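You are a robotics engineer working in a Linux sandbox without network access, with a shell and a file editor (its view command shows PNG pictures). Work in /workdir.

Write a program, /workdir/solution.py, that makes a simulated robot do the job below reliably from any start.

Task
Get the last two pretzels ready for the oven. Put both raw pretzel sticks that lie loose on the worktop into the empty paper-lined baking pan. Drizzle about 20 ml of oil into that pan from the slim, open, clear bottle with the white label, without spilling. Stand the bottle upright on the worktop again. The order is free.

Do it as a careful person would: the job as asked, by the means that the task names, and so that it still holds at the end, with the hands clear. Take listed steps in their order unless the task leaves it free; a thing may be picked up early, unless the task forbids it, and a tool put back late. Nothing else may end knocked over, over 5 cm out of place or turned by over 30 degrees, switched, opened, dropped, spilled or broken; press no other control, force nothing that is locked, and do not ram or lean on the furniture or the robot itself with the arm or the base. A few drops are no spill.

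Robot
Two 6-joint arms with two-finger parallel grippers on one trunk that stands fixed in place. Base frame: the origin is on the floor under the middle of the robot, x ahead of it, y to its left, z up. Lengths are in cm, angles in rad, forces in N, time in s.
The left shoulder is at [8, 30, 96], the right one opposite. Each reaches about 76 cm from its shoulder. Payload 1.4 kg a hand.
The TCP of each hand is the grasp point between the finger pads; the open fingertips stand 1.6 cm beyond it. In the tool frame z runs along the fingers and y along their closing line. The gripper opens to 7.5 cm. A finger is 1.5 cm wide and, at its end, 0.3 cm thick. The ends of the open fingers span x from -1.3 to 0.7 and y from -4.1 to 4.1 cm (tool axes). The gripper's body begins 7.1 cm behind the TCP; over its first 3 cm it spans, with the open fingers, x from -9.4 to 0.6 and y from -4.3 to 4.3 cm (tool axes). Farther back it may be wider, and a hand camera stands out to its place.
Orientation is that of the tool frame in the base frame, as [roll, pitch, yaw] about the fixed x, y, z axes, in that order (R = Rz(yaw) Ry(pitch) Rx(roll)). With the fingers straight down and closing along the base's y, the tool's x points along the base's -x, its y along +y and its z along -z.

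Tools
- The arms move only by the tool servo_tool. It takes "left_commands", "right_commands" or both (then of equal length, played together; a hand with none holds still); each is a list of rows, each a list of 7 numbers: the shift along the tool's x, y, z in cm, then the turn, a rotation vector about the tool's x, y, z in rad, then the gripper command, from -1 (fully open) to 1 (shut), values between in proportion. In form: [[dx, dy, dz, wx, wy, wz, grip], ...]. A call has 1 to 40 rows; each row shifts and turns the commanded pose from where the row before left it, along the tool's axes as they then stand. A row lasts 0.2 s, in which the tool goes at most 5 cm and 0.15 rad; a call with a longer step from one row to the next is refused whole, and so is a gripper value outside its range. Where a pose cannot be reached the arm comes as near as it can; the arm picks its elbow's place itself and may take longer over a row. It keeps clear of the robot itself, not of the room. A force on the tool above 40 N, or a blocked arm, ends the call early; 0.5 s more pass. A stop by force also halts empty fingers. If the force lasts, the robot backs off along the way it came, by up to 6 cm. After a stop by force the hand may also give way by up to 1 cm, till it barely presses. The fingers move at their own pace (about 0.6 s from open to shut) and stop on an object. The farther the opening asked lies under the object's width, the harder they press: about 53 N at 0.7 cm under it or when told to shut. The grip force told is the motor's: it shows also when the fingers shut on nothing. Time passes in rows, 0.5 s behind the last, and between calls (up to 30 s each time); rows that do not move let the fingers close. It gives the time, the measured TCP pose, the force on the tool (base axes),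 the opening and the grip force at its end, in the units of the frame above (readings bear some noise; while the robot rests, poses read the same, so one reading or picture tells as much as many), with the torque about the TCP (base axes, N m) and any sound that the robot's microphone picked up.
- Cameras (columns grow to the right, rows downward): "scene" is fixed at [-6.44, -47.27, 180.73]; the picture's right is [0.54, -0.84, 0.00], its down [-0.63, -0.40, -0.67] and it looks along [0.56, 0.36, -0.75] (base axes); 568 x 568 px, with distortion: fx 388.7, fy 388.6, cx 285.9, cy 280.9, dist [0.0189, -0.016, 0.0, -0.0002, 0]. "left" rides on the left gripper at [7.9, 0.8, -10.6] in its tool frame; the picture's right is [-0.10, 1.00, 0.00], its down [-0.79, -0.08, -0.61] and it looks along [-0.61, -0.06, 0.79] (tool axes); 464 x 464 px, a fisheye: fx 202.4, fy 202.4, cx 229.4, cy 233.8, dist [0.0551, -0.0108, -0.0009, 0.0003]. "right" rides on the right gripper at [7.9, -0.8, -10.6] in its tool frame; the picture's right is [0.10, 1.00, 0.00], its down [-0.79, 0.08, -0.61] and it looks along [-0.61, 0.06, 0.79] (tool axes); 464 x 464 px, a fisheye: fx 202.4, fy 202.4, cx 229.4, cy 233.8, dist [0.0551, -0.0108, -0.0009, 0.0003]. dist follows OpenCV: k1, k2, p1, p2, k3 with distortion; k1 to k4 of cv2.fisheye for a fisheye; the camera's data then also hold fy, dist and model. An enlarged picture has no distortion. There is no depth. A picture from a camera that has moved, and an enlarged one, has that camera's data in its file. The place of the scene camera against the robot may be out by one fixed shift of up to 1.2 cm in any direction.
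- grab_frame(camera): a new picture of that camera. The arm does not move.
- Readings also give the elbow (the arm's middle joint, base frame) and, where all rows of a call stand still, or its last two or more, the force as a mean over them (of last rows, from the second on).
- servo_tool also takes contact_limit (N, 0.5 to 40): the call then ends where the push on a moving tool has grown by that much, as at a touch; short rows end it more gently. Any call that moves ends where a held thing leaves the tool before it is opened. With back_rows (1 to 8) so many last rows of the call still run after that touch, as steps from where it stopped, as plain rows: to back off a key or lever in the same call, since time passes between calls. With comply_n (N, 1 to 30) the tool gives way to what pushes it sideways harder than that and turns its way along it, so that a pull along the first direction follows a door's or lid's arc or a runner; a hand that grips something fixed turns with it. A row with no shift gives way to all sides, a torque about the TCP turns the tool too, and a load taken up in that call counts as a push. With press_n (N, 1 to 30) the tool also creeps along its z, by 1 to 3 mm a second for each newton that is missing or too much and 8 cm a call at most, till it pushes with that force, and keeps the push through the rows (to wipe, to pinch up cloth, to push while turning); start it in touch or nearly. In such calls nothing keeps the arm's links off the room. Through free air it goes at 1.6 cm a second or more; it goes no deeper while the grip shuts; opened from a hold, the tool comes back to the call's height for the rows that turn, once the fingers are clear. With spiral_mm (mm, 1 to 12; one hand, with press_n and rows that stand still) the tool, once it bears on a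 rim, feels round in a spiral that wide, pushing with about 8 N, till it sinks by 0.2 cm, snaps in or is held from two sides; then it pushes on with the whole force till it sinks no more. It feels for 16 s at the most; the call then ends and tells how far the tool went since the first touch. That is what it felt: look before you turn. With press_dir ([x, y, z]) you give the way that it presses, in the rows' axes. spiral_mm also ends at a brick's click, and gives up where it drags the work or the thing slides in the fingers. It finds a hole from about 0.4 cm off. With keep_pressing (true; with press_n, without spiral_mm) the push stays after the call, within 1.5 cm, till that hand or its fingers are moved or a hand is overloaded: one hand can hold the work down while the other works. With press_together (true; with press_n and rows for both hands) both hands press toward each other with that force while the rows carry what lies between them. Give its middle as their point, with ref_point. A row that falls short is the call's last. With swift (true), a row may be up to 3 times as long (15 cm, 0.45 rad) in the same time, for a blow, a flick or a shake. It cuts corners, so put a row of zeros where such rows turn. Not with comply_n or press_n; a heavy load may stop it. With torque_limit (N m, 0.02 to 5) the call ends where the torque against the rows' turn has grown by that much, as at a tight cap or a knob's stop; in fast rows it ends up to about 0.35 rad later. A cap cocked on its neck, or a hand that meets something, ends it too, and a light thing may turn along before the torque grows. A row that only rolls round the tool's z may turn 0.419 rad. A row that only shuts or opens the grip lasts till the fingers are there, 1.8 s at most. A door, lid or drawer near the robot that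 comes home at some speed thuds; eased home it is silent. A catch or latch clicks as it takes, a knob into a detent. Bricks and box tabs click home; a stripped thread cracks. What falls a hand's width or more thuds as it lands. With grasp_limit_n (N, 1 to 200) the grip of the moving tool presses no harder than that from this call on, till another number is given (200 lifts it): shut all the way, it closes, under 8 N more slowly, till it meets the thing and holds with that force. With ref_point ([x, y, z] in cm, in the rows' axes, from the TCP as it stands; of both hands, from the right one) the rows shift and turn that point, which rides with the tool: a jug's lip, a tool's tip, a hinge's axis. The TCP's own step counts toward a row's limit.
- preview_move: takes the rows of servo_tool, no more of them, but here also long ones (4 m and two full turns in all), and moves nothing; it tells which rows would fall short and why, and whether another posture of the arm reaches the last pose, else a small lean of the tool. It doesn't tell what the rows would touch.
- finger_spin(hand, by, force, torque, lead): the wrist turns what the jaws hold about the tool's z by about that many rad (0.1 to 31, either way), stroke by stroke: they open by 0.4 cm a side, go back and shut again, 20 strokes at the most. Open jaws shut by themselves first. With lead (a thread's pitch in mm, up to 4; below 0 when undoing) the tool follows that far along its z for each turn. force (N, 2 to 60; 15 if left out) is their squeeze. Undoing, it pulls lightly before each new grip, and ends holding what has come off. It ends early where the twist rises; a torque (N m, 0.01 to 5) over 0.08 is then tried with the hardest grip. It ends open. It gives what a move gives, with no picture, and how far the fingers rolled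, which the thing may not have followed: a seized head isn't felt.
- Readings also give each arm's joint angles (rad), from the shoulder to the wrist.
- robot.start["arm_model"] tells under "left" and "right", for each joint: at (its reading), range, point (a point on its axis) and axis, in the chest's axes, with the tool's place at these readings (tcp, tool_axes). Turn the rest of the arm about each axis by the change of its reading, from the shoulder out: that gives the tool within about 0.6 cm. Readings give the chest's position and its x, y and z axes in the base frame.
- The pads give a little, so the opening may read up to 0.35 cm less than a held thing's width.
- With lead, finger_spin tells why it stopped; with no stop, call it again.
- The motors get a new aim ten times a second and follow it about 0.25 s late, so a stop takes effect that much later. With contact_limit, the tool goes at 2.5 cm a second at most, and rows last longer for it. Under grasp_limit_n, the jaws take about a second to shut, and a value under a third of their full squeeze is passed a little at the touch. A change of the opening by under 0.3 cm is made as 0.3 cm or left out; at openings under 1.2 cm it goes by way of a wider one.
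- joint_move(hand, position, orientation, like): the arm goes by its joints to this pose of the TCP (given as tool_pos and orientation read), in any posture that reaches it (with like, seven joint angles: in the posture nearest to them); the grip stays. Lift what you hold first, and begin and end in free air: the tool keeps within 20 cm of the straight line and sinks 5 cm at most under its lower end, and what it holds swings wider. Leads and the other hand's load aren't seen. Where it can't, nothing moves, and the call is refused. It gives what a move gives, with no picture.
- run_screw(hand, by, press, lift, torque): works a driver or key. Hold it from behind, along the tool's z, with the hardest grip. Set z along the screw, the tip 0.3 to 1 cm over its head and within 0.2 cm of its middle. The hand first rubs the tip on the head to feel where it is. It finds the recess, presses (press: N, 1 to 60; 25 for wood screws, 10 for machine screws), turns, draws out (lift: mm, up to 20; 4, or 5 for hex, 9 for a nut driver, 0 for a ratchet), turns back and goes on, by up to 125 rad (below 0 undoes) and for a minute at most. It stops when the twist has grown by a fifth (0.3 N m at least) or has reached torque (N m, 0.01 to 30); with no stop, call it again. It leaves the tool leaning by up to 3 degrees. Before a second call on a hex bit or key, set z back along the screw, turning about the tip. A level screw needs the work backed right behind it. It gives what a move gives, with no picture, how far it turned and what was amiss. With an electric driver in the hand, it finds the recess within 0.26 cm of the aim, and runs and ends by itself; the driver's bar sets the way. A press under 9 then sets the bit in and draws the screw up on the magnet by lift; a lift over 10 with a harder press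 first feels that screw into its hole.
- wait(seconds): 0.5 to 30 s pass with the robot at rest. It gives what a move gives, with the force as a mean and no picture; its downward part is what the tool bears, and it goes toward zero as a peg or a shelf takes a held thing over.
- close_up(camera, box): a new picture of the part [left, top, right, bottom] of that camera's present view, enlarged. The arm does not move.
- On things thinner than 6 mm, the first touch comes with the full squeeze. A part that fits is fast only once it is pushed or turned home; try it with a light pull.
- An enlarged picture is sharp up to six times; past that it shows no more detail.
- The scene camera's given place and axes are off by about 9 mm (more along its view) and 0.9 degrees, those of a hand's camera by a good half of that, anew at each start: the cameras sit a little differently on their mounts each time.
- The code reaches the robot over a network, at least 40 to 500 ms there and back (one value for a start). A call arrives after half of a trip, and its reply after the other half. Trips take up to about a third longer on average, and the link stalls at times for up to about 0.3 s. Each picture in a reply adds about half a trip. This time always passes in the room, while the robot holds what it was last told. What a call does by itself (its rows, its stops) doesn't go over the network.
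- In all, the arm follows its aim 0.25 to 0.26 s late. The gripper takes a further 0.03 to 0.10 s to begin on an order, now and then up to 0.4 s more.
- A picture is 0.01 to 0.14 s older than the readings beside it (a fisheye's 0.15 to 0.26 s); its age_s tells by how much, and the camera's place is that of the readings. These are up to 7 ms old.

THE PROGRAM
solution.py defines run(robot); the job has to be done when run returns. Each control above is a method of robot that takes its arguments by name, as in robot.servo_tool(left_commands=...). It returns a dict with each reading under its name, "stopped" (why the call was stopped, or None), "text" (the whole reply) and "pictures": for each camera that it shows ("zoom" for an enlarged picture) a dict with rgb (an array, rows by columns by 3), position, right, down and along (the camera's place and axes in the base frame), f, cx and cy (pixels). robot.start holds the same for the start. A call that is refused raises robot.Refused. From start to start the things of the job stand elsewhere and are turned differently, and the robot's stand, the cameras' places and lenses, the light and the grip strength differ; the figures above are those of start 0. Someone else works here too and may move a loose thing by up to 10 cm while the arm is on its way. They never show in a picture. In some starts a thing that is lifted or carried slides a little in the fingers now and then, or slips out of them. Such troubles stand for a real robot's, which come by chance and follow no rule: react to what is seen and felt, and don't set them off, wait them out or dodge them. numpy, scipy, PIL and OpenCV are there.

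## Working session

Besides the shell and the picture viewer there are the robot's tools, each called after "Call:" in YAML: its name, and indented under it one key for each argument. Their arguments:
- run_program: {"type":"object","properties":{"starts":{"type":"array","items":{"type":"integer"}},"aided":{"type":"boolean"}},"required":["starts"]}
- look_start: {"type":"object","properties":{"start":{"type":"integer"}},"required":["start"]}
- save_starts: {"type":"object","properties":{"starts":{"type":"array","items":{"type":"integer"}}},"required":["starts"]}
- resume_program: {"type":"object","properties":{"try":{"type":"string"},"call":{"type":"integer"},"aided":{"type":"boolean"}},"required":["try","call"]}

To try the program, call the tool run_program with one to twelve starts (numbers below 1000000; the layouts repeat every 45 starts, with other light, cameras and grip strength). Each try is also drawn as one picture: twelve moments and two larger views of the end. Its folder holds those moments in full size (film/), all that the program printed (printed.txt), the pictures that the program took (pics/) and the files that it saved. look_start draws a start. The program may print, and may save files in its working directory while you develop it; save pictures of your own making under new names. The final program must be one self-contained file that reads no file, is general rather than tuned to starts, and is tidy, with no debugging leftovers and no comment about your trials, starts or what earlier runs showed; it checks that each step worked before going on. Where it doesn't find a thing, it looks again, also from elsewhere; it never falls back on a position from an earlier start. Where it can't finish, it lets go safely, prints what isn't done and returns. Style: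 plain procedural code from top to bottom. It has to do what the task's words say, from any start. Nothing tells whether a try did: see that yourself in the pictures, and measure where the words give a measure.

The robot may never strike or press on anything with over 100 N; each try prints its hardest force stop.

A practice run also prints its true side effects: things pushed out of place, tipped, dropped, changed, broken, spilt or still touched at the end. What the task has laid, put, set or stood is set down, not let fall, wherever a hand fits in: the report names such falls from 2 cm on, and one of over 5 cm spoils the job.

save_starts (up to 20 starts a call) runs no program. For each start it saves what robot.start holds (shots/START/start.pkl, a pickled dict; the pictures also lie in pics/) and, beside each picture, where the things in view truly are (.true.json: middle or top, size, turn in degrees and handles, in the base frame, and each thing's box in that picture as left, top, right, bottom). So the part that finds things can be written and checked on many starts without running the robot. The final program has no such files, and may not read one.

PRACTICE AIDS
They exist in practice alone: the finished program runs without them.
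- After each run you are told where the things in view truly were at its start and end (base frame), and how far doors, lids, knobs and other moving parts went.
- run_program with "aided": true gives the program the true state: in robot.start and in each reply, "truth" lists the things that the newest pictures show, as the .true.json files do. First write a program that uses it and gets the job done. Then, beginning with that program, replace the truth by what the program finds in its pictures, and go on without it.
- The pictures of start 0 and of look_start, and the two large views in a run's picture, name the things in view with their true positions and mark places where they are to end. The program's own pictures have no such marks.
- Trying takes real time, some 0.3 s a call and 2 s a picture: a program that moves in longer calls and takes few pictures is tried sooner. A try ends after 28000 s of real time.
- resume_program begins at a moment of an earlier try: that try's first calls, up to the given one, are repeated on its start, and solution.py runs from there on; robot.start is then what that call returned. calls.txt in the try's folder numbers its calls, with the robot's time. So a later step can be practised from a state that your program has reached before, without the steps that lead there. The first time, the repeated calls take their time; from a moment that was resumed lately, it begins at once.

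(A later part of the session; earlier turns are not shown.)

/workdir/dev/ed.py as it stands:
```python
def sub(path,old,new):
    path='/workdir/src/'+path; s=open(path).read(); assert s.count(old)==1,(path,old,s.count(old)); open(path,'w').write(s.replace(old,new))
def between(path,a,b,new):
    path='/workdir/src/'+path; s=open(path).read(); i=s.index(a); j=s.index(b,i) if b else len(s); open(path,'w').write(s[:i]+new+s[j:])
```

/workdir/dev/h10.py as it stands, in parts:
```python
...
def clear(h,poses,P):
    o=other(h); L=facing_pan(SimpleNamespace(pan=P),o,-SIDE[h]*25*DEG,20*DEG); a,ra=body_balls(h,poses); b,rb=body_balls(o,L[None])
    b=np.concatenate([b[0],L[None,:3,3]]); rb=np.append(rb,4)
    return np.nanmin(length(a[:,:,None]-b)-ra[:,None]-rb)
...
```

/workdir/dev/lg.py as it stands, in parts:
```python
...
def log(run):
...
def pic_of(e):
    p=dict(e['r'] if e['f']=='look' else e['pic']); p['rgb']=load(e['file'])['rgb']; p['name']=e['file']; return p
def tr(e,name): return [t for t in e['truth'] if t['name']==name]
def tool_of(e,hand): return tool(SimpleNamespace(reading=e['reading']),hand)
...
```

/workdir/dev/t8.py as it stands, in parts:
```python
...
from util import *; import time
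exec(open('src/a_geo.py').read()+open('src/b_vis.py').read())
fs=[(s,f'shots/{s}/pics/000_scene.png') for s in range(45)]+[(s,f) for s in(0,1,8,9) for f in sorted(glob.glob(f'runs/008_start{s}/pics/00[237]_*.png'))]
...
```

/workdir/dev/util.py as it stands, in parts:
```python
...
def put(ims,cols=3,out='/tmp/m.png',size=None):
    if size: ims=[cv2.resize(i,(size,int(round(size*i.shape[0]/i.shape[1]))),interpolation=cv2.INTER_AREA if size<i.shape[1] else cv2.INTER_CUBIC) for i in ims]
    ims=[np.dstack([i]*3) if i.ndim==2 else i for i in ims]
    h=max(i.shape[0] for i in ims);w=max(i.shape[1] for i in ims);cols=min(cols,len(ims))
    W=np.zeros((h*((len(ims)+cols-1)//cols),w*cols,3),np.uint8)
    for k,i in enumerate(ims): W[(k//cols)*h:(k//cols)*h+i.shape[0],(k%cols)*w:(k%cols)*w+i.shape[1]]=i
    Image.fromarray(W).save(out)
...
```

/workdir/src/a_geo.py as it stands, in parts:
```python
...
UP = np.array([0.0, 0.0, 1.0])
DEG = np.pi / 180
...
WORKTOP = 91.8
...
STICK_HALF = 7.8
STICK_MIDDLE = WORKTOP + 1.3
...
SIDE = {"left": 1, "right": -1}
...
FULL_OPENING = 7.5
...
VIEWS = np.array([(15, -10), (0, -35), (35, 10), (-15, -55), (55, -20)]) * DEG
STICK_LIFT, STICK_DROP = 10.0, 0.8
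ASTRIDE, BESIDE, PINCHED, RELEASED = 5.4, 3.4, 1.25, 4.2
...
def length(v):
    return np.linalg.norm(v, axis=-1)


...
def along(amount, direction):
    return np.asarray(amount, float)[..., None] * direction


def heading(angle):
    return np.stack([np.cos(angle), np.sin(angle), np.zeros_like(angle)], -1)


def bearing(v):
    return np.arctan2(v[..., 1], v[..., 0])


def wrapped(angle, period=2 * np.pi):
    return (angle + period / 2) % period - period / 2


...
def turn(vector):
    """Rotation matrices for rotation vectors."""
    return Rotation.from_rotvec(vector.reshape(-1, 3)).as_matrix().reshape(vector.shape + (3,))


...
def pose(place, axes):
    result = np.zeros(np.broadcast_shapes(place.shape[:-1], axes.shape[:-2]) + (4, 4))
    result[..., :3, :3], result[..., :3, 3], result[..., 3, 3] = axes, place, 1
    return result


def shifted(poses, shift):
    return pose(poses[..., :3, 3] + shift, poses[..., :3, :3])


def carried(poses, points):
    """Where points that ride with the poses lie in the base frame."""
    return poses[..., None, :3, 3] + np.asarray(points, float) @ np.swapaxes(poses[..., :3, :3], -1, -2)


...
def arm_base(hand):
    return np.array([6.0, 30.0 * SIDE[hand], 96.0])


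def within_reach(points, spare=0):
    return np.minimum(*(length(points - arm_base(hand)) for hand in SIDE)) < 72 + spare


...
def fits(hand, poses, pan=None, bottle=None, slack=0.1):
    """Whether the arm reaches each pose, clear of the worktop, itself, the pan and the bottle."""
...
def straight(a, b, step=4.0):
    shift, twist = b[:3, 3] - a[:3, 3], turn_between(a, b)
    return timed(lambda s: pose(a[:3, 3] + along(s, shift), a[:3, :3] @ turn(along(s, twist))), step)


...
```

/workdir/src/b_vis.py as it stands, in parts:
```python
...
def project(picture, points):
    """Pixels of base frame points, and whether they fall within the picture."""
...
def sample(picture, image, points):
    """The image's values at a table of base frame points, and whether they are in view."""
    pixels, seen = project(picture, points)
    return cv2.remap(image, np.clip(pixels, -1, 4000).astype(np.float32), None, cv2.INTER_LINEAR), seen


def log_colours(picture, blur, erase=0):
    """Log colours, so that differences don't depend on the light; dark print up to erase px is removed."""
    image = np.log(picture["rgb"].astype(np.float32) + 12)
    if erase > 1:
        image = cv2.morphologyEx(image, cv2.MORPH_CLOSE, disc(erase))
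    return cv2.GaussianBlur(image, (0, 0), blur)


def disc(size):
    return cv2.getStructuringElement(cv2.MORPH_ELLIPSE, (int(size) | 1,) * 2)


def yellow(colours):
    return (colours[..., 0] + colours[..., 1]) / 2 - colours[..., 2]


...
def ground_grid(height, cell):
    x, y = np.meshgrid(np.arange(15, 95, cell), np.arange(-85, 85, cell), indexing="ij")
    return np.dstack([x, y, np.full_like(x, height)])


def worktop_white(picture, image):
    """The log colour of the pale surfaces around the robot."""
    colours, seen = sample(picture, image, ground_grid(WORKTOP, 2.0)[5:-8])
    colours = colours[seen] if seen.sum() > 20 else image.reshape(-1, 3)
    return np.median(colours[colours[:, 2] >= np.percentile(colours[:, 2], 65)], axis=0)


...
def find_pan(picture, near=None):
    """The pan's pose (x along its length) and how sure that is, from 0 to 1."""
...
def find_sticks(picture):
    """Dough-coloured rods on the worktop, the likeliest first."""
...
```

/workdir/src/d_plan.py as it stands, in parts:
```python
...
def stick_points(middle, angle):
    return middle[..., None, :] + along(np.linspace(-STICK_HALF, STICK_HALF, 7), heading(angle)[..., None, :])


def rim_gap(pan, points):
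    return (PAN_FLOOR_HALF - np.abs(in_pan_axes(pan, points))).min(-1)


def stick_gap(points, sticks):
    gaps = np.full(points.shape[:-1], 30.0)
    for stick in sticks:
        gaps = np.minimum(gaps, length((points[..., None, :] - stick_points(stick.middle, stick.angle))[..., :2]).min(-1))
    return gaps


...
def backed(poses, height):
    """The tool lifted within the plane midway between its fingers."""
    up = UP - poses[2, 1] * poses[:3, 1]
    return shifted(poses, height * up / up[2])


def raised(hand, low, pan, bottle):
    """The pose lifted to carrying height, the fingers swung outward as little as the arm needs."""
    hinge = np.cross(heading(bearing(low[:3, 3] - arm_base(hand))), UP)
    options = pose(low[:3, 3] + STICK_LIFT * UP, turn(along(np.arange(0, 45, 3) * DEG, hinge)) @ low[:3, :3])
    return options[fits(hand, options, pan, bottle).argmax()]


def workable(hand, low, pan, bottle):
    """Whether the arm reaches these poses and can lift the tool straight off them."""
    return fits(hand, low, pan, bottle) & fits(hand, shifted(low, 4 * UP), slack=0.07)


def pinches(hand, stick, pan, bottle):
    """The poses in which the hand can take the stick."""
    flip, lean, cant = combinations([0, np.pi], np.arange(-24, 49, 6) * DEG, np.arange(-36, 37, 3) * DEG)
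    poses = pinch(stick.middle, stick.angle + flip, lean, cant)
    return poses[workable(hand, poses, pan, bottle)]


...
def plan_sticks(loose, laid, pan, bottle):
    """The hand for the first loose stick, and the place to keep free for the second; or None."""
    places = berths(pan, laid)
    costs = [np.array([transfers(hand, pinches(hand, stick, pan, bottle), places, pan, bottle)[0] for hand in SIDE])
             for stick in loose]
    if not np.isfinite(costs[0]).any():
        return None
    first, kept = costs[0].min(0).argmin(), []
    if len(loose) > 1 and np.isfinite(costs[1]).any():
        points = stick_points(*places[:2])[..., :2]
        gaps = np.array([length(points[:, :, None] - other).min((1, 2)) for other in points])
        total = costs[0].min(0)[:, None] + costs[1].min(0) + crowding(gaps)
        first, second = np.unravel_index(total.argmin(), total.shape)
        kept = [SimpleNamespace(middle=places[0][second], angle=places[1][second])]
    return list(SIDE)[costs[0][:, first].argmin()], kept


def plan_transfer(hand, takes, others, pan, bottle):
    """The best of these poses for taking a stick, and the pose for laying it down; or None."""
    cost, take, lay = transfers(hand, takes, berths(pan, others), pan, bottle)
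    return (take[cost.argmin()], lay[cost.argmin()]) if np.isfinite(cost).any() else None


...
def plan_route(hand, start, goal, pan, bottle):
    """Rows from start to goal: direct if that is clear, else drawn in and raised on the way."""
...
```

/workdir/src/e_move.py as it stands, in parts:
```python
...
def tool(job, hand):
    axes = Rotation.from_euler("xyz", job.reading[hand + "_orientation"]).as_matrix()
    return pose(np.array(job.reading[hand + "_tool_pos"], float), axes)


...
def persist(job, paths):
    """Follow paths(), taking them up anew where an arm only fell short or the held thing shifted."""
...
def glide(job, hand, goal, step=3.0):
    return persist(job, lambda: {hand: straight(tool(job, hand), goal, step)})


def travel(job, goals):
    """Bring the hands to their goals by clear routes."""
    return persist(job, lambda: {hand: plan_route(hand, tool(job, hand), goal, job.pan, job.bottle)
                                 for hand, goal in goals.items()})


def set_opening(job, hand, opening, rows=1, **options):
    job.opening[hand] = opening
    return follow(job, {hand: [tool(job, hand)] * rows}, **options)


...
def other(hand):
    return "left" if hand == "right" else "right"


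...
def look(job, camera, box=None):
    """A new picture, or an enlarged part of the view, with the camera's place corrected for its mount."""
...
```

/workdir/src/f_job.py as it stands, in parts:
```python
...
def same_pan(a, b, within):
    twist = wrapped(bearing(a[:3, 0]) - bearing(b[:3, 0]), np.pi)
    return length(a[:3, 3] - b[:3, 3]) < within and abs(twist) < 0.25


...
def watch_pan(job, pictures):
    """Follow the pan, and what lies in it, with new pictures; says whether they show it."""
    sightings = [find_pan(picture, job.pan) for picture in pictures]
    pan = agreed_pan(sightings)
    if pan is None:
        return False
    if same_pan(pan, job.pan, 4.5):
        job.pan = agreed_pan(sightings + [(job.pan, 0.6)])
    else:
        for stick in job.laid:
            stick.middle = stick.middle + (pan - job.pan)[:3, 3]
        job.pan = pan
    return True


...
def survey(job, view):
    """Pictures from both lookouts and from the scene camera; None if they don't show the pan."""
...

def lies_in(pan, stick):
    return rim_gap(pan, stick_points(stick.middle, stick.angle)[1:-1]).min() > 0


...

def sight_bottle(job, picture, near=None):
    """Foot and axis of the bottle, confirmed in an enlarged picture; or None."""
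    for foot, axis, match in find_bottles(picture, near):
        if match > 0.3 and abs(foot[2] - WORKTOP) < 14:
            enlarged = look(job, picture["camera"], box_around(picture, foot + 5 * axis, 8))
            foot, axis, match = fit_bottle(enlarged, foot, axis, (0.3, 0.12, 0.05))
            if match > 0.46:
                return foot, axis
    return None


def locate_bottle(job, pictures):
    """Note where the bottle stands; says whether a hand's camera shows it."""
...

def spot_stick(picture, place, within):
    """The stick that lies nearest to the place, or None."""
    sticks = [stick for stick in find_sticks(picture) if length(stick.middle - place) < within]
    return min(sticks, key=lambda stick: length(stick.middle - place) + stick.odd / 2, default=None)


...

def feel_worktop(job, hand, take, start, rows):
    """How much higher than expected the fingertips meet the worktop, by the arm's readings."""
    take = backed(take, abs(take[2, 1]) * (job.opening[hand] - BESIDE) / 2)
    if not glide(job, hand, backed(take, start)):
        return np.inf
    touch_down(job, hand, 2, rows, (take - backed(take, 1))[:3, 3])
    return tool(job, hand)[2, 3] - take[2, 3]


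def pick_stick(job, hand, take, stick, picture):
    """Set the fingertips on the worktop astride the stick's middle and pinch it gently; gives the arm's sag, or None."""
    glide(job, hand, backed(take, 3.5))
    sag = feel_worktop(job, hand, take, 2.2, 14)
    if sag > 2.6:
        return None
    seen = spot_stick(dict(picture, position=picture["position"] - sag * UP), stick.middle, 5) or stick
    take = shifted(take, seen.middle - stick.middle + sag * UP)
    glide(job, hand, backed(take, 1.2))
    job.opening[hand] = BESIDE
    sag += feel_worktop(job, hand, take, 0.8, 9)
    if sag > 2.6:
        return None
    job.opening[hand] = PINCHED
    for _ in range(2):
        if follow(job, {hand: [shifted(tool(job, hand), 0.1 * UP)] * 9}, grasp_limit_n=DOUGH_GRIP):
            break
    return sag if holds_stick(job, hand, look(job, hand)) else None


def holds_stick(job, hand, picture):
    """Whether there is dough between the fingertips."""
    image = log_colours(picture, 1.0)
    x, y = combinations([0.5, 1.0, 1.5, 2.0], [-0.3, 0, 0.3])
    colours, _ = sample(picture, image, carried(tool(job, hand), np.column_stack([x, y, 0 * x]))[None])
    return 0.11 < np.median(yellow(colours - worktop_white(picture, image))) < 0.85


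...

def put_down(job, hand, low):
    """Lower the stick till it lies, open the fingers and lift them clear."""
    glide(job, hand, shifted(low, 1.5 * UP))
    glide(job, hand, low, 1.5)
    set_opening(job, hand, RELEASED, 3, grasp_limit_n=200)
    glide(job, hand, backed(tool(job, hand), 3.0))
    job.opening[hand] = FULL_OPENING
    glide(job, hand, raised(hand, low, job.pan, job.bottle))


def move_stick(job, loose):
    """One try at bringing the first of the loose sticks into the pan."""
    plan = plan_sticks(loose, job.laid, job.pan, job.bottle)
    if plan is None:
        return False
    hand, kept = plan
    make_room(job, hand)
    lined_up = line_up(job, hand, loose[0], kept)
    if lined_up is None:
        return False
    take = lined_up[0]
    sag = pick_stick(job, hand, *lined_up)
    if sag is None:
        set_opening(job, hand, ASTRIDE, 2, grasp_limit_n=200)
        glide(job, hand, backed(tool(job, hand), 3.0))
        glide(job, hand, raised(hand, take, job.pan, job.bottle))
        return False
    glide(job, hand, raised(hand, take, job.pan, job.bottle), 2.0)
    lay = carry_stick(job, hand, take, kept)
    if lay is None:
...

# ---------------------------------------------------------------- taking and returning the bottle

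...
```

View /tmp/m.png

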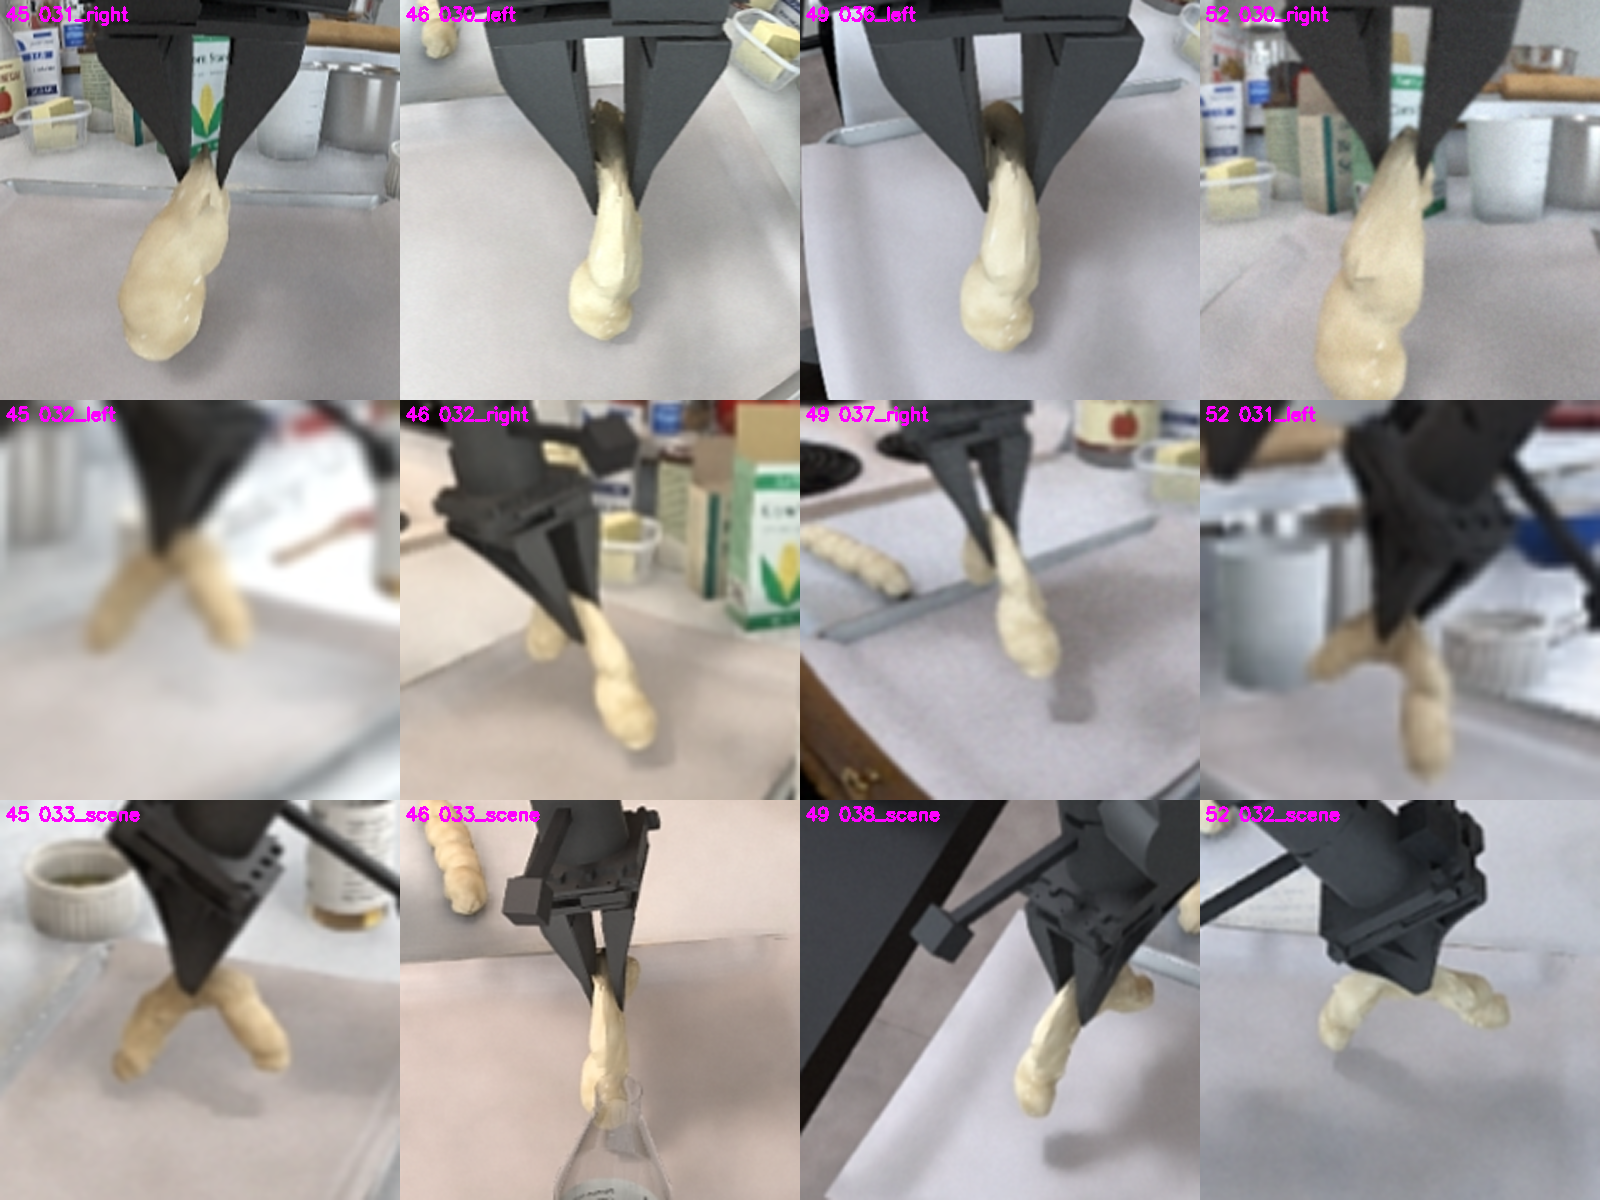

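```bash
cd /workdir/dev && cat > mv.py <<'E'
from lg import *
for run in sorted(d.split('/')[-2] for d in glob.glob('/workdir/runs/%s/log.pkl'%sys.argv[1])):
    L=log(run); last={}; first={}; out=[]
    for e in L:
        if e['f'] not in('order','start'): continue
        r=e['r']
        for t in r.get('truth',[]):
            n=t['name']
            if n not in('parchment sheet','baking pan'): continue
            c=np.array(t['centre'])
            first.setdefault(n,c)
            if n in last and length(c-last[n])>0.7:
                hand='left' if 'left_commands' in e['k'] else 'right'; T=tool_of(e,hand)
                out.append('%d %s %s %s%s'%(e['n'],n[:5],[b for b in e['by'] if b not in('follow','persist')][-2:],c-last[n],' z%.0f'%(T[2,3]-WORKTOP)))
            if n not in last or length(c-last[n])>0.7: last[n]=c
    print(run,{n[:5]:np.round(last[n]-first[n],1).tolist() for n in last}); 
    if len(sys.argv)>2: print('   '+'\n   '.join(out))
E
OMP_NUM_THREADS=1 python3 mv.py '011_start*' v; OMP_NUM_THREADS=1 python3 tl.py 011_start51 h 40 100
```

```text
011_start45 {'bakin': [0.0, 0.0, 0.0], 'parch': [-0.9, -0.6, 1.0]}
   27 parch ['put_down', 'glide'] [1.3 1.9 0.2] z6
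   29 parch ['put_down', 'set_opening'] [0.  1.6 0.2] z4
   54 parch ['carry_stick', 'travel'] [-0.2 -1.   0. ] z11
   55 parch ['carry_stick', 'travel'] [-2.  -3.1  0.6] z11
011_start46 {'bakin': [0.0, 0.0, 0.0], 'parch': [0.2, -2.2, 0.2]}
   27 parch ['put_down', 'glide'] [ 0.2 -2.2  0.2] z5
011_start48 {'bakin': [0.0, 0.0, 0.0], 'parch': [-1.1, -10.5, 0.7]}
   23 parch ['carry_stick', 'travel'] [ 1.6 -6.4  0.6] z10
   28 parch ['put_down', 'glide'] [-1.9 -0.3  0. ] z6
   59 parch ['carry_stick', 'travel'] [ 0.5 -1.8  0. ] z10
   60 parch ['carry_stick', 'travel'] [-1.3 -2.   0.1] z11
011_start49 {'bakin': [0.0, 0.0, 0.0], 'parch': [-0.4, -0.9, 0.1]}
   32 parch ['put_down', 'glide'] [-0.4 -0.9  0.1] z5
011_start50 {'bakin': [0.0, 0.0, 0.0], 'parch': [0.0, -11.6, 0.9]}
   24 parch ['carry_stick', 'travel'] [ -2.7 -14.    0.6] z11
   32 parch ['put_down', 'glide'] [2.9 1.7 0.2] z6
   34 parch ['put_down', 'set_opening'] [-0.2  0.7  0.1] z3
011_start51 {'bakin': [0.0, 0.0, 0.0], 'parch': [3.4, 1.3, 0.5]}
   26 parch ['put_down', 'glide'] [2.6 1.  0.4] z7
   27 parch ['put_down', 'glide'] [1.  1.1 0.3] z4
   29 parch ['put_down', 'glide'] [-0.2 -0.8 -0.2] z5
011_start52 {'bakin': [0.0, 0.0, 0.0], 'parch': [-1.9, -4.9, 0.5]}
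   27 parch ['put_down', 'glide'] [-3.8  0.4  0.1] z6
   53 parch ['carry_stick', 'travel'] [ 2.2 -7.2  0.5] z11
   61 parch ['put_down', 'glide'] [-0.3  1.9 -0.1] z5
011_start53 {'bakin': [0.0, 0.0, 0.0], 'parch': [-1.9, -1.2, 0.3]}
   25 parch ['put_down', 'glide'] [-1.9 -1.2  0.3] z5
011_start54 {'bakin': [0.0, 0.0, 0.0], 'parch': [-3.1, 1.2, 0.2]}
   26 parch ['put_down', 'glide'] [-2.3  0.8  0.1] z5
   27 parch ['put_down', 'glide'] [-0.8  0.4  0.1] z3
011_start64 {'bakin': [0.0, 0.0, 0.0], 'parch': [2.6, -3.7, 0.5]}
   32 parch ['put_down', 'glide'] [ 0.6 -1.7  0.2] z5
   36 parch ['put_down', 'glide'] [1.5 0.7 0. ] z12
   63 parch ['put_down', 'glide'] [ 0.8 -2.1  0.6] z5
   161 parch ['drizzle', 'pour_portion'] [-0.3 -0.6 -0.3] z8
== 011_start51
 25  41.8 STOP ['put_down', 'glide', 'persist'] stopped in row 1 (left hand): the held thing left the tool; the comman
 28  45.9  NOTE ['move_stick', 'put_down'] left hand ou row 1 (row 1: the arm can't take that pose from this posture; short by 0.0 cm and 0.07 rad
 32  49.2 MOVE False
 48  73.6 feel left 0.45 lean 48 cant 18
 51  78.2 feel left -0.10 lean 48 cant 18
 53  81.4 holds pick_stick 065_left True open 1.87 F 4.1 stick [-0.3 -0.4 -1.3] low 91.9
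 55  85.9 STOP ['carry_stick', 'travel', 'persist'] stopped in row 6 (left hand): the held thing left the tool; the comman
 56  87.8 STOP ['carry_stick', 'travel', 'persist'] stopped in row 5 (left hand): the held thing left the tool; the comman
 58  89.0 holds carry_stick 071_left False open 1.30 F 0.1 stick [  4.7   2.2 -11.1] low 93.2
 58  89.0 carry_stick None
 59  89.0 holds move_stick 072_left False open 1.30 F 0.1 stick [  4.7   2.2 -11.2] low 93.2
 59  89.0 MOVE False
 63  95.2 no loose; laid 2
```

```bash
cd /workdir/dev && cat > k6.py <<'E'
from lg import *
for run in sorted(d.split('/')[-2] for d in glob.glob('/workdir/runs/%s/log.pkl'%sys.argv[1])):
    L=log(run); B=[t for t in L[0]['r']['truth'] if t['name']=='baking pan'][0]; o=''; cpu=[]; lt=[]; tp=0
    for e in L:
        if e['f']=='order':
            if e['a'][0]=='grab_frame' and 'time_s' in e['r']: lt.append(e['r']['time_s']-tp)
            tp=e['r'].get('time_s',tp)
        if e['f']=='find_pan' and 'carry_stick' in e['by']:
            cpu.append(e['cpu']); o+=' %s q%.2f %s'%(e['pic']['camera'][0],e['r'][1],e['r'][0][:2,3]-B['centre'][:2])+(' |' if e['pic']['camera']=='scene' else '')
    print(run[9:],'cpu %.2f look %.2f'%(np.mean(cpu),np.median(lt) if lt else 0),o)
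E
OMP_NUM_THREADS=1 python3 k6.py '011_start*'
```

```text
45 cpu 0.22 look 0.00  r q0.35 [-2. -1.] l q0.00 [2.4 0.2] s q0.60 [ 0.9 -1.6] | r q0.24 [-2.6 -3.2] l q0.29 [ 2.  -3.6] s q0.53 [ 1.9 -7.9] | r q0.25 [-7.7 -3. ] l q0.30 [ 1.9 -2.9] s q0.46 [ 2.  -8.4] |
46 cpu 0.19 look 0.00  l q0.34 [-0.3 -3.4] r q0.29 [0.5 0.4] s q0.00 [ 0.3 -0.9] | l q0.28 [-0.2 -2.9] r q0.29 [0.1 0.2] s q0.36 [ 2.5 -0.3] |
48 cpu 0.21 look 0.00  r q0.00 [ 1.5 -1.2] l q0.47 [ 0.1 -1.8] s q0.34 [ 2.  -5.9] |
49 cpu 0.23 look 0.00  l q0.37 [ 0.4 -1.8] r q0.43 [1.4 1.3] s q0.00 [3.2 0.2] | l q0.30 [ 0.1 -2.4] r q0.46 [0.9 0. ] s q0.21 [-0.3 -0.3] |
50 cpu 0.19 look 0.00  r q0.20 [  0.6 -10.6] l q0.00 [ -2.9 -16.8] s q0.36 [ -2.8 -14.8] | r q0.18 [ -1.  -12.2] l q0.21 [ -0.6 -18. ] s q0.40 [ -2.8 -14.7] | r q0.15 [ 1.4 -8.1] l q0.00 [  0. -15.] s q0.50 [  1.9 -11.2] |
51 cpu 0.20 look 0.00  l q0.19 [ 3.4 -0.9] r q0.47 [0.2 0.6] s q0.28 [ 2.1 -0.7] |
52 cpu 0.20 look 0.00  r q0.27 [2.9 0.2] l q0.42 [ 1.  -0.6] s q0.37 [1.2 0.2] | r q0.28 [ 1.6 -7.7] l q0.00 [-0.4 -6.5] s q0.28 [-0.5 -5.1] | r q0.27 [-0.1 -8.6] l q0.37 [-2.2 -7.3] s q0.35 [-0.4 -5.2] |
53 cpu 0.20 look 0.00  r q0.16 [ 0.7 -1.1] l q0.00 [0.3 4.5] s q0.47 [-0.6  0.9] | r q0.49 [-1.  -1.4] l q0.15 [-6.4  6.2] s q0.38 [-2.9  1.3] |
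54 cpu 0.22 look 0.00  l q0.30 [ 1.4 -0.7] r q0.36 [1.  0.8] s q0.62 [0.3 0.9] | l q0.23 [-3.4 -0.8] r q0.23 [-5.2  1.1] s q0.31 [-3.   0.6] |
64 cpu 0.20 look 0.00  l q0.37 [0.4 1. ] r q0.51 [-1.4 -0.6] s q0.33 [4. 1.] | l q0.38 [0.3 0.8] r q0.51 [-1.6 -0.6] s q0.29 [4.4 0.2] | l q0.38 [2.1 1.6] r q0.58 [0.  1.2] s q0.38 [2.5 3.6] |
```

```bash
cd /workdir && cat > /tmp/e.py <<'E'
import sys; sys.path.insert(0,'/workdir/dev')
from ed import *
between('b_vis.py','def find_sticks(picture):',None,'''def find_dough(picture):
    """Dough-coloured patches on the worktop; "odd" tells how unlike a straight stick each is."""
    cell = 0.4
    image = log_colours(picture, 0.7)
    grid = ground_grid(STICK_MIDDLE, cell)
    colours, seen = sample(picture, image, grid)
    colours = cv2.GaussianBlur(colours - worktop_white(picture, image).astype(np.float32), (0, 0), 0.8)
    lit = seen & (colours.mean(-1) > -0.8)
    tint = np.where(lit, yellow(colours), 2).astype(np.float32)
    excess = np.where(lit, tint - cv2.morphologyEx(tint, cv2.MORPH_OPEN, disc(9 / cell)), 0)
    hue = (colours[..., 0] - colours[..., 1]) / np.maximum(colours[..., 1] - colours[..., 2], 0.01)
    dough = (excess > 0.11) & (tint < 0.85) & (hue < 0.75)
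    dough = cv2.morphologyEx(dough.astype(np.uint8), cv2.MORPH_OPEN, disc(1.2 / cell))
    count, labels, stats, _ = cv2.connectedComponentsWithStats(dough)
    patches = []
    for label in range(1, count):
        area = stats[label, cv2.CC_STAT_AREA] * cell ** 2
        if not 8 < area < 160:
            continue
        blob = labels == label
        points = grid[blob]
        direction = np.linalg.eigh(np.cov(points.T))[1][:, -1]
        run = points @ direction
        ends = np.percentile(run, [0.5, 99.5])
        span = ends[1] - ends[0]
        odd = (((span - 2 * STICK_HALF) / 3) ** 2 + ((area / span - 2.9) / 1.2) ** 2
               + ((np.median(excess[blob]) - 0.19) / 0.055) ** 2 + ((np.median(hue[blob]) - 0.38) / 0.12) ** 2)
        patches.append(SimpleNamespace(middle=points[np.abs(run - ends.mean()) < 2.5].mean(0), angle=bearing(direction),
                                       points=points[::len(points) // 25], area=area, odd=odd))
    return patches


''')
E
python3 /tmp/e.py; cd dev; cat > k7.py <<'E'
from lg import *
rows=[]
for run in sorted(d.split('/')[-2] for d in glob.glob('/workdir/runs/%s/log.pkl'%sys.argv[1])):
    L=log(run); B=[t for t in L[0]['r']['truth'] if t['name']=='baking pan'][0]; pan=None; o=''; S={}; fp=[]; tp=[]
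    for e in L:
        if e['f'] in('watch_pan','settle_pan'): pan=e['a'][0].pan
        if e['f'] in('find_sticks','find_dough') and (e['by'][-1] in('loose_sticks',) or e['by'][-2:]==['move_stick','spot_stick']):
            p=pic_of(e); D=find_dough(p); T=tr(e,'pretzel stick')
            n=sum(rim_gap(pan,np.array(t['centre']))>0 for t in T)
            ins=[d for d in D if (rim_gap(pan,d.points)>0).mean()>0.75]
            o+=' %s%d:%s'%('L' if e['by'][-1]=='spot_stick' else p['camera'][0],n,'+'.join('%.0f'%d.area for d in ins))
            for d in D:
                if d.odd<12 and within_reach(d.middle) and not (rim_gap(pan,d.points)>0).mean()>0.75:
                    (tp if any(length(d.middle-t['centre'])<7 for t in T) else fp).append('%.1f%s'%(d.odd,p['camera'][0]))
    print(run[9:],o,'\n   true',*tp,'\n   false',*fp)
E
OMP_NUM_THREADS=1 python3 k7.py '011_start*'
```

```text
45  r0: l0: s0: L1:55 r1:67 l1:40 s1:70 L2:104 r2:87 l2:10 s2:52+26 r2:53 l2:16 s2:49+24 r2:13 l2:11 s2:51+26 r2:58 l2: s2:49+24 r2:51 l2:10 s2:52+25 r2:87 l2:13 s2:51+25 r2:51 l2:12 s2:51+24 
   true 3.2r 6.2r 3.1l 4.5l 1.2s 1.1s 4.6r 2.9l 1.1s 
   false 9.2l 8.8l 5.1l 9.3l 10.5l 5.2l 9.7l 9.7l 6.0l 8.3l 9.3l 10.3l 4.7l 9.8l 8.4l 9.6l 5.9l
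46  r0: l0: s0: L1:42 r1:20+22 l1:32 s1:33 L2:70+18+36 r2:33+17+16 l2:105+37 s2:57+31 
   true 1.1r 2.6l 0.1s 0.1s 0.8r 2.4l 0.2s 
   false 5.6l 9.8s 12.0r 10.8s
48  r0: l0: s0: L1:65 r1:67 l1: s1:16+24 r2: l2:131 s2:57+12+18 r2:67+80 l2:137 s2:58+13+18 
   true 1.4l 2.9l 0.1s 0.3s 0.9r 2.4l 0.2s 
   false 5.6r 5.7r 10.1r 9.5l 6.1s 4.8r 10.2r 5.9l 10.7l 6.8s 10.5r 8.2r 9.0l 7.0s 9.4s 11.2l 4.3s 8.0s
49  r0: l0: s0: L1:56 r1:74 l1:75 s1:55 L2:54+58 
   true 4.5r 0.5l 1.7l 0.5s 0.3s 10.6l 1.3l 0.6s 
   false 5.0r 11.8l 4.1r 9.7r 11.7s
50  r0: l0: s0: L1:79 r1:69 l1:62 s1:55 L2:127 r2:118 l2: s2:103 r2:101 l2: s2:103 r2:116 l2: s2:103 r2:114 l2: s2:102 r2:114 l2:10 s2:103 r2:117 l2: s2:103 r2:104 l2: s2:102 
   true 3.0r 4.6r 1.8l 3.0l 0.4s 0.3s 0.8l 0.5s 
   false 9.9l 8.0l 9.1l 7.2l 9.5l
51  r0: l0: s0: L1:108 r1: l1:109 s1:54 r2:58+52 l2:99+15+14 s2:56+49 
   true 2.3l 0.0s 0.2s 5.0l 0.1s 
   false 2.3r 2.7r 11.5r 4.4l 4.2r 9.5s
52  r0: l0: s0: L1:42 r1:49 l1:59 s1:47 L2:61+56 
   true 3.8r 3.4r 1.9l 4.0l 0.2s 0.1s 4.7r 2.0l 0.2s 
   false
53  r0: l0: s0: L1:46 r1:34+13 l1:57 s1:37 L2:28+55 
   true 9.2r 0.3l 0.9l 0.2s 0.4s 4.1r 0.8l 0.4s 
   false 8.8r 11.8l 10.8l 8.1s 9.3r 7.9s
54  r0: l0: s0: L1:40 r1:60 l1:34 s1:61 L2:33+40 
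   true 1.5r 2.7l 9.5l 1.3s 1.0s 1.5r 3.3l 1.0s 
   false 2.1r 11.4r 11.4l 10.6r
64  r0:39 l0: s0: L1:46 r1:45 l1:52 s1:54 L2:75 
   true 7.9l 0.1s 0.3s 3.0l 
   false 10.4r 7.1r 10.7l 0.2s
```

```bash
cd /workdir/dev; cat > /tmp/a.py <<'E'
import sys; sys.path.insert(0,'/workdir/dev')
from lg import *
L=log('011_start64'); ims=[]
for e in L:
    if e['f']=='find_sticks' and e['by'][-1]=='loose_sticks' and e['pic']['camera']=='scene':
        p=pic_of(e); im=p['rgb'].copy(); print([t['centre'] for t in tr(e,'pretzel stick')])
        for d in find_dough(p):
            if d.odd<12:
                uv,_=project(p,d.middle); cv2.putText(im,'%.1f'%d.odd,tuple(uv.astype(int)),0,.5,(255,0,255),1)
        ims.append(im)
put(ims,2,size=800)
E
OMP_NUM_THREADS=1 python3 /tmp/a.py
```

```text
[[30.6, 46.0, 92.8], [38.9, 51.2, 92.9]]
[[30.6, 46.0, 92.8], [60.8, 27.7, 93.5]]
```

View /tmp/m.png

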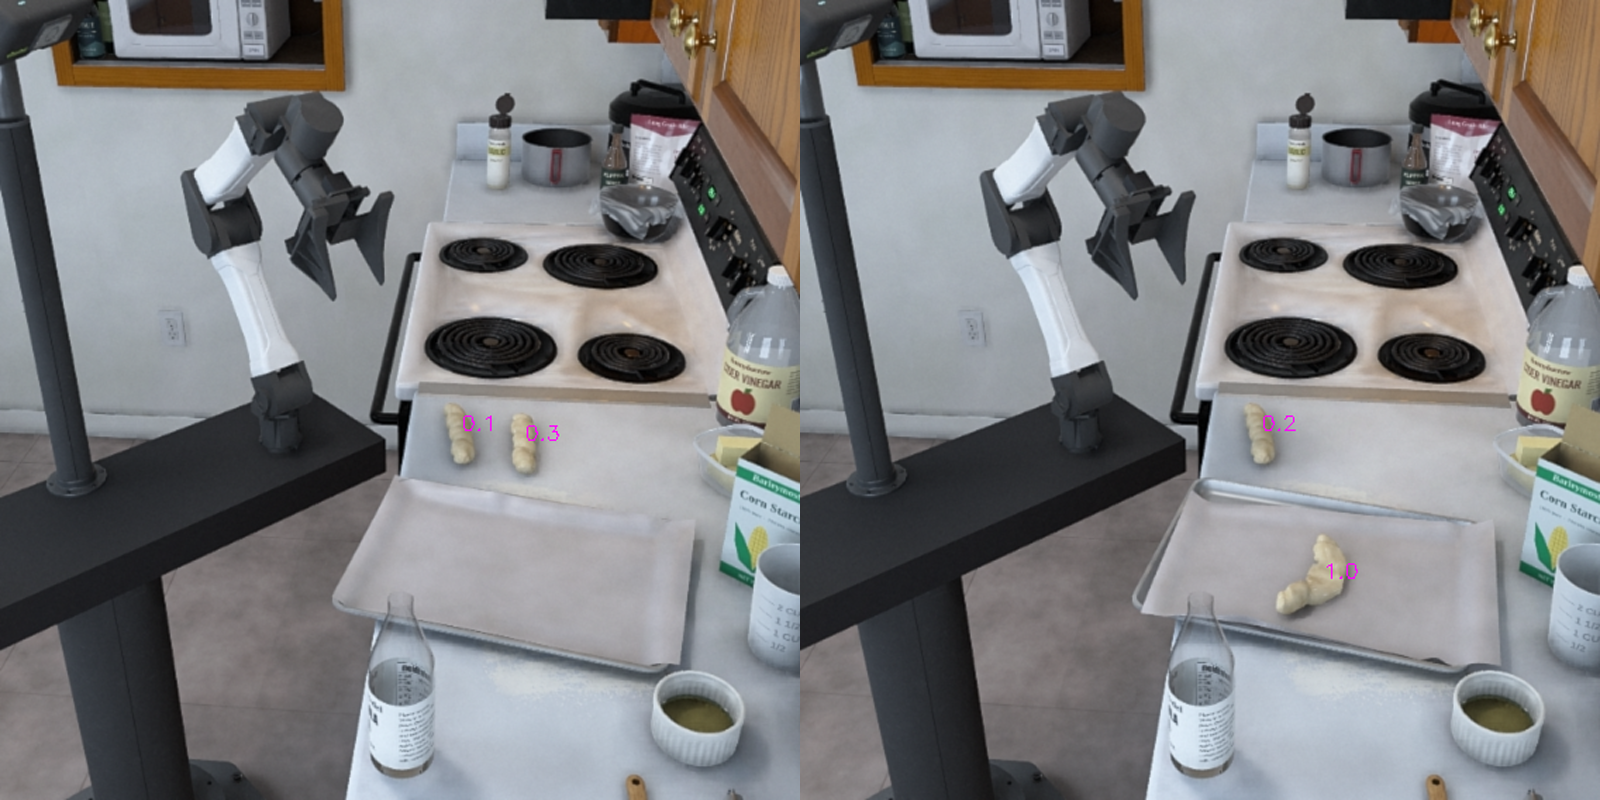

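```bash
cd /workdir && cat > /tmp/e.py <<'E'
import sys; sys.path.insert(0,'/workdir/dev')
from ed import *
sub('a_geo.py','STICK_LIFT, STICK_DROP = 10.0, 0.8','HOVER_HEIGHT, CARRY_HEIGHT, STICK_DROP = WORKTOP + 12, WORKTOP + 16.5, 0.8')
sub('d_plan.py','''length((points[..., None, :] - stick_points(stick.middle, stick.angle))[..., :2]).min(-1))''','''length((points[..., None, :] - stick.points)[..., :2]).min(-1))''')
between('d_plan.py','def raised(','def workable','''def raised(hand, low, pan, bottle, height=HOVER_HEIGHT):
    """The pose lifted to the height, the fingers swung outward as little as the arm needs."""
    hinge = np.cross(heading(bearing(low[:3, 3] - arm_base(hand))), UP)
    options = pose(np.append(low[:2, 3], height), turn(along(np.arange(0, 55, 3) * DEG, hinge)) @ low[:3, :3])
    return options[fits(hand, options, pan, bottle).argmax()]


''')
sub('d_plan.py','''        points = stick_points(*places[:2])[..., :2]
        gaps = np.array([length(points[:, :, None] - other).min((1, 2)) for other in points])
''','''        points = stick_points(*places[:2])
        gaps = np.array([length(points[:, :, None] - other).min((1, 2)) for other in points])
''')
sub('d_plan.py','''kept = [SimpleNamespace(middle=places[0][second], angle=places[1][second])]''','''kept = [SimpleNamespace(points=points[second])]''')
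sub('f_job.py','''        for stick in job.laid:
            stick.middle = stick.middle + (pan - job.pan)[:3, 3]
''','''        job.laid = [SimpleNamespace(points=stick.points + (pan - job.pan)[:3, 3]) for stick in job.laid]
''')
between('f_job.py','def lies_in(','def sight_bottle','''def pan_unmoved(job, hand):
    """Whether the pan still lies where it was; one picture will do if it does."""
    before, pictures = job.pan, []
    for camera in (other(hand), "scene", hand):
        pictures.append(look(job, camera))
        pan, sure = find_pan(pictures[-1], before)
        if sure > 0.2 and same_pan(pan, before, 3.5):
            return True
    watch_pan(job, pictures)
    return same_pan(job.pan, before, 2)


def lies_in(pan, dough):
    return (rim_gap(pan, dough.points) > 0).mean() > 0.75


def is_loose_stick(pan, dough):
    return dough.odd < 12 and within_reach(dough.middle) and rim_gap(pan, dough.middle) < 3 and not lies_in(pan, dough)


def loose_sticks(job, pictures):
    """The sticks that are yet to be laid, the likeliest first; the scene camera's view corrects the count."""
    views = [find_dough(picture) for picture in pictures]
    inside = [dough for dough in views[-1] if lies_in(job.pan, dough)]
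    count = np.digitize(sum(dough.area for dough in inside), (20, 85))
    if count > len(job.laid):
        job.laid = [SimpleNamespace(points=np.concatenate([dough.points for dough in inside]))] * count
    views = [[dough for dough in view if is_loose_stick(job.pan, dough)] for view in views]
    del job.laid[max(0, 2 - sum(stick.odd < 2 for stick in views[-1])):]

    def doubt(stick):
        return stick.odd + 3 * sum(length(stick.middle - place) < 5 for place in job.missed)

    views = [sorted(sticks, key=doubt)[:2 - len(job.laid)] for sticks in views]
    return max(views, key=lambda sticks: sum(1 / (3 + doubt(stick)) for stick in sticks))


''')
between('f_job.py','def spot_stick','def feel_worktop','''def spot_stick(job, picture, place, within):
    """The loose stick that lies nearest to the place, or None."""
    sticks = [dough for dough in find_dough(picture)
              if is_loose_stick(job.pan, dough) and length(dough.middle - place) < within]
    return min(sticks, key=lambda stick: length(stick.middle - place) + stick.odd / 2, default=None)


def line_up(job, hand, stick, kept):
    """Bring the open fingers close over the stick; gives it, its picture and the poses to take and lay it; or None."""
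    for _ in range(5):
        plan = plan_transfer(hand, pinches(hand, stick, job.pan, job.bottle), job.laid + kept, job.pan, job.bottle)
        if plan is None or not travel(job, {hand: raised(hand, plan[0], job.pan, job.bottle)}):
            return None
        take, lay = plan
        near = np.clip(WORKTOP + 14 - carried(take, [[7.9, 0, -10.6]])[0, 2], 4, 10)
        for allowed in (3.0, 2.0):
            picture = look(job, hand)
            seen = spot_stick(job, picture, stick.middle, 16)
            if seen is None:
                return None
            twist = wrapped(seen.angle - stick.angle, np.pi)
            miss = length(seen.middle - stick.middle) + 5 * abs(twist)
            take = pose(seen.middle, turn(twist * UP)) @ shifted(take, -stick.middle)
            stick = seen
            if miss > allowed or not fits(hand, take, job.pan, job.bottle, 0.05):
                break
            if allowed < 3:
                return stick, picture, take, lay
            over = backed(take, near)
            job.opening[hand] = ASTRIDE
            if not glide(job, hand, over if fits(hand, over, slack=0.05) else raised(hand, take, job.pan, job.bottle)):
                return None
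    return None


''')
sub('f_job.py','def pick_stick(job, hand, take, stick, picture):','def pick_stick(job, hand, stick, picture, take):')
sub('f_job.py','spot_stick(dict(picture','spot_stick(job, dict(picture')
sub('f_job.py','''    return sag if holds_stick(job, hand, look(job, hand)) else None
''','''    return sag if job.reading[hand + "_opening"] > PINCHED + 0.15 else None
''')
between('f_job.py','def holds_stick','def put_down','''def ferry(job, hand, low):
    """Carry the sagging stick in one move, high over the paper's edge, till it hangs above this pose."""
    def paths():
        now = tool(job, hand)
        first, last = (raised(hand, place, job.pan, job.bottle, CARRY_HEIGHT) for place in (now, low))
        return {hand: np.concatenate([straight(now, first), plan_route(hand, first, last, job.pan, job.bottle)])}

    return persist(job, paths)


def carry_stick(job, hand, take, lay, kept):
    """Bring the stick over a free place in the pan, or else back; gives the pose for laying it down."""
    for _ in range(3):
        if not ferry(job, hand, lay):
            break
        if pan_unmoved(job, hand):
            return lay
        plan = plan_transfer(hand, take[None], job.laid + kept, job.pan, job.bottle)
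        if plan is None:
            break
        lay = plan[1]
    ferry(job, hand, take)
    return take


''')
between('f_job.py','    take = lined_up[0]\n','# ---------------------------------------------------------------- taking and','''    stick, picture, take, lay = lined_up
    sag = pick_stick(job, hand, stick, picture, take)
    if sag is None:
        release_stick(job, hand, take)
        return False
    lay = carry_stick(job, hand, take, lay, kept)
    put_down(job, hand, shifted(lay, (sag + STICK_DROP) * UP))
    laid = [dough for dough in find_dough(look(job, hand)) if lies_in(job.pan, dough) and stick_gap(lay[:3, 3], [dough]) < 3]
    job.laid += laid[:1]
    return bool(laid)


def lay_sticks(job):
    view = 0
    for _ in range(9):
        pictures = survey(job, view)
        loose = pictures and loose_sticks(job, pictures)
        if len(job.laid) == 2:
            return
        if not loose:
            view += 1
            continue
        locate_bottle(job, pictures)
        if not move_stick(job, loose):
            job.missed.append(loose[0].middle)
            view += 1
        job.opening = dict.fromkeys(SIDE, FULL_OPENING)


''')
between('f_job.py','def put_down','def move_stick','''def release_stick(job, hand, low):
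    """Open the fingers a little and lift them clear."""
    set_opening(job, hand, RELEASED, 3, grasp_limit_n=200)
    glide(job, hand, backed(tool(job, hand), 3.0))
    job.opening[hand] = FULL_OPENING
    glide(job, hand, raised(hand, low, job.pan, job.bottle))


def put_down(job, hand, low):
    """Lower the stick till it lies, and let go."""
    glide(job, hand, shifted(low, 1.5 * UP), 4.0)
    glide(job, hand, low, 1.5)
    release_stick(job, hand, low)


''')
E
python3 /tmp/e.py; cat dev/h10.py; sed -n 1,30p dev/t10.py; ls shots | wc -l
```

```text
import sys; sys.path.insert(0,'/workdir/dev')
from t10 import *
exec(parts('e'))
def clear(h,poses,P):
    o=other(h); L=facing_pan(SimpleNamespace(pan=P),o,-SIDE[h]*25*DEG,20*DEG); a,ra=body_balls(h,poses); b,rb=body_balls(o,L[None])
    b=np.concatenate([b[0],L[None,:3,3]]); rb=np.append(rb,4)
    return np.nanmin(length(a[:,:,None]-b)-ra[:,None]-rb)
for s in range(int(sys.argv[1]),45,2):
    P,b,st=world(s); laid=[]; out=''; t0=time.time(); T=things(s)
    for n,k in enumerate(st):
        h,kept=plan_sticks(st[n:],laid,P,b); G,D=plan_transfer(h,pinches(h,k,P,b),laid+kept,P,b)
        laid.append(SimpleNamespace(middle=D[:3,3],angle=ang(D)))
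        A,B=raised(h,G,P,b),raised(h,D,P,b); ro=plan_route(h,A,B,P,b)
        out+=' | %s l%.0f>%.0f c%.0f %s rim%.1f gap%.0f'%(h[0],lean_of(G)/DEG,lean_of(D)/DEG,np.arcsin(G[2,1])/DEG,'' if fits(h,np.array([A,B,backed(G,3.5),backed(D,3.8)]),P,b,.06).all() else 'BAD',rim_gap(P,stick_points(D[:3,3],ang(D))).min(),clear(h,np.concatenate([ro,[G,D]]),P))
    r=plan_side_grasp(b,P,laid)
    h,az,dip=r; G=side_grasp(b,az,dip); held=np.linalg.inv(G)@pose(b,turn(az*UP)); sp=plan_spout(h,held,P,laid)
    way=pouring(sp,np.arange(0,105,13)*DEG)@np.linalg.inv(held)
    cam=carried(stood_off(G,np.arange(0,9.)),[[7.9,0,-10.6]])[:,0]
    near=[(n,round(length((cam-o['centre'])[:,:2]).min(),1)) for n,o in T.items() if n in('oil bottle cap','ramekin','pastry brush') and length((cam-o['centre'])[:,:2]).min()<max(o['size'])/2+5]
    out+='' and ' || %s sk%.0f dip%.0f pan%.0f spot%s side%d gap%.0f %s'%(h[0],(az-bearing(b-arm_base(h)))/DEG,dip/DEG,-rim_gap(P,cam).max(),in_pan_axes(P,sp.spot).round().astype(int),sp.side,clear(h,way,P),near or '')
    print(s,out,'%.1fs'%(time.time()-t0))
import sys; sys.path.insert(0,'dev')
from util import *; import time
exec(parts('a','b','c','d'))
def world(s):
    T=things(s); pan=T['baking pan']; P=pose(np.array([*pan['centre'][:2],WORKTOP]),turn(UP*(pan['yaw']+90)*DEG))
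    b=np.array([*T['oil bottle']['centre'][:2],WORKTOP]); st=[]
    for t in T['sticks']:
        k=np.array(t['corners'])[:,:2]; u=np.linalg.svd(k-k.mean(0))[2][0]; st.append(SimpleNamespace(middle=np.array([*t['centre'][:2],STICK_MIDDLE]),angle=bearing(u)))
    return P,b,st
def ang(T): 
    a=bearing(T[:3,1])-np.pi/2; return a
if __name__=='__main__':
  for V,t in((76.3,93.3),(76.3,93.9),(76,95.3),(72,95.3)):
    t*=DEG; print(V,solve(lambda L:volume_below(t,L)-V,-6,6)-(20.7*np.cos(t)-1.05*np.sin(t)))
  for s in map(int,sys.argv[1:]) if sys.argv[1:] else range(45):
    P,b,st=world(s); laid=[]; out=''; t0=time.time()
    for n,k in enumerate(st):
        r=plan_sticks(st[n:],laid,P,b)
        if not r: out+=' NONE'; continue
        h,kept=r; G,D=plan_transfer(h,pinches(h,k,P,b),laid+kept,P,b)
        gap=stick_gap(stick_points(D[:3,3],ang(D)),laid).min()
        laid.append(SimpleNamespace(middle=D[:3,3],angle=ang(D)))
        A,B=raised(h,G,P,b),raised(h,D,P,b)
        ro=plan_route(h,A,B,P,b); ok=fits(h,np.concatenate([straight(A,G),straight(B,shifted(D,.7*UP)),ro]),P,b,.02).all()
        out+=' | %s l%.0f c%.0f->%s y%.0f l%.0f c%.0f rim%.1f g%.0f n%d%s'%(h[0],lean_of(G)/DEG,np.arcsin(G[2,1])/DEG,in_pan_axes(P,D[:3,3]).round().astype(int),wrapped(ang(D)-bearing(P[:3,0]),np.pi)/DEG,lean_of(D)/DEG,np.arcsin(D[2,1])/DEG,rim_gap(P,stick_points(laid[-1].middle,laid[-1].angle)).min(),gap,len(ro),'' if ok else ' BAD')
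    r=plan_side_grasp(b,P,laid)
    if r:
        h,az,dip=r; G=side_grasp(b,az,dip); held=np.linalg.inv(G)@pose(b,turn(az*UP)); sp=plan_spout(h,held,P,laid)
        ro=plan_route(h,lookout(h,0.),stood_off(G,STAND_OFF),P,b)
        ok=fits(h,straight(shifted(G,5.5*UP),pouring(sp,np.array(0.))@np.linalg.inv(held)),P,slack=.05).all()
49
```

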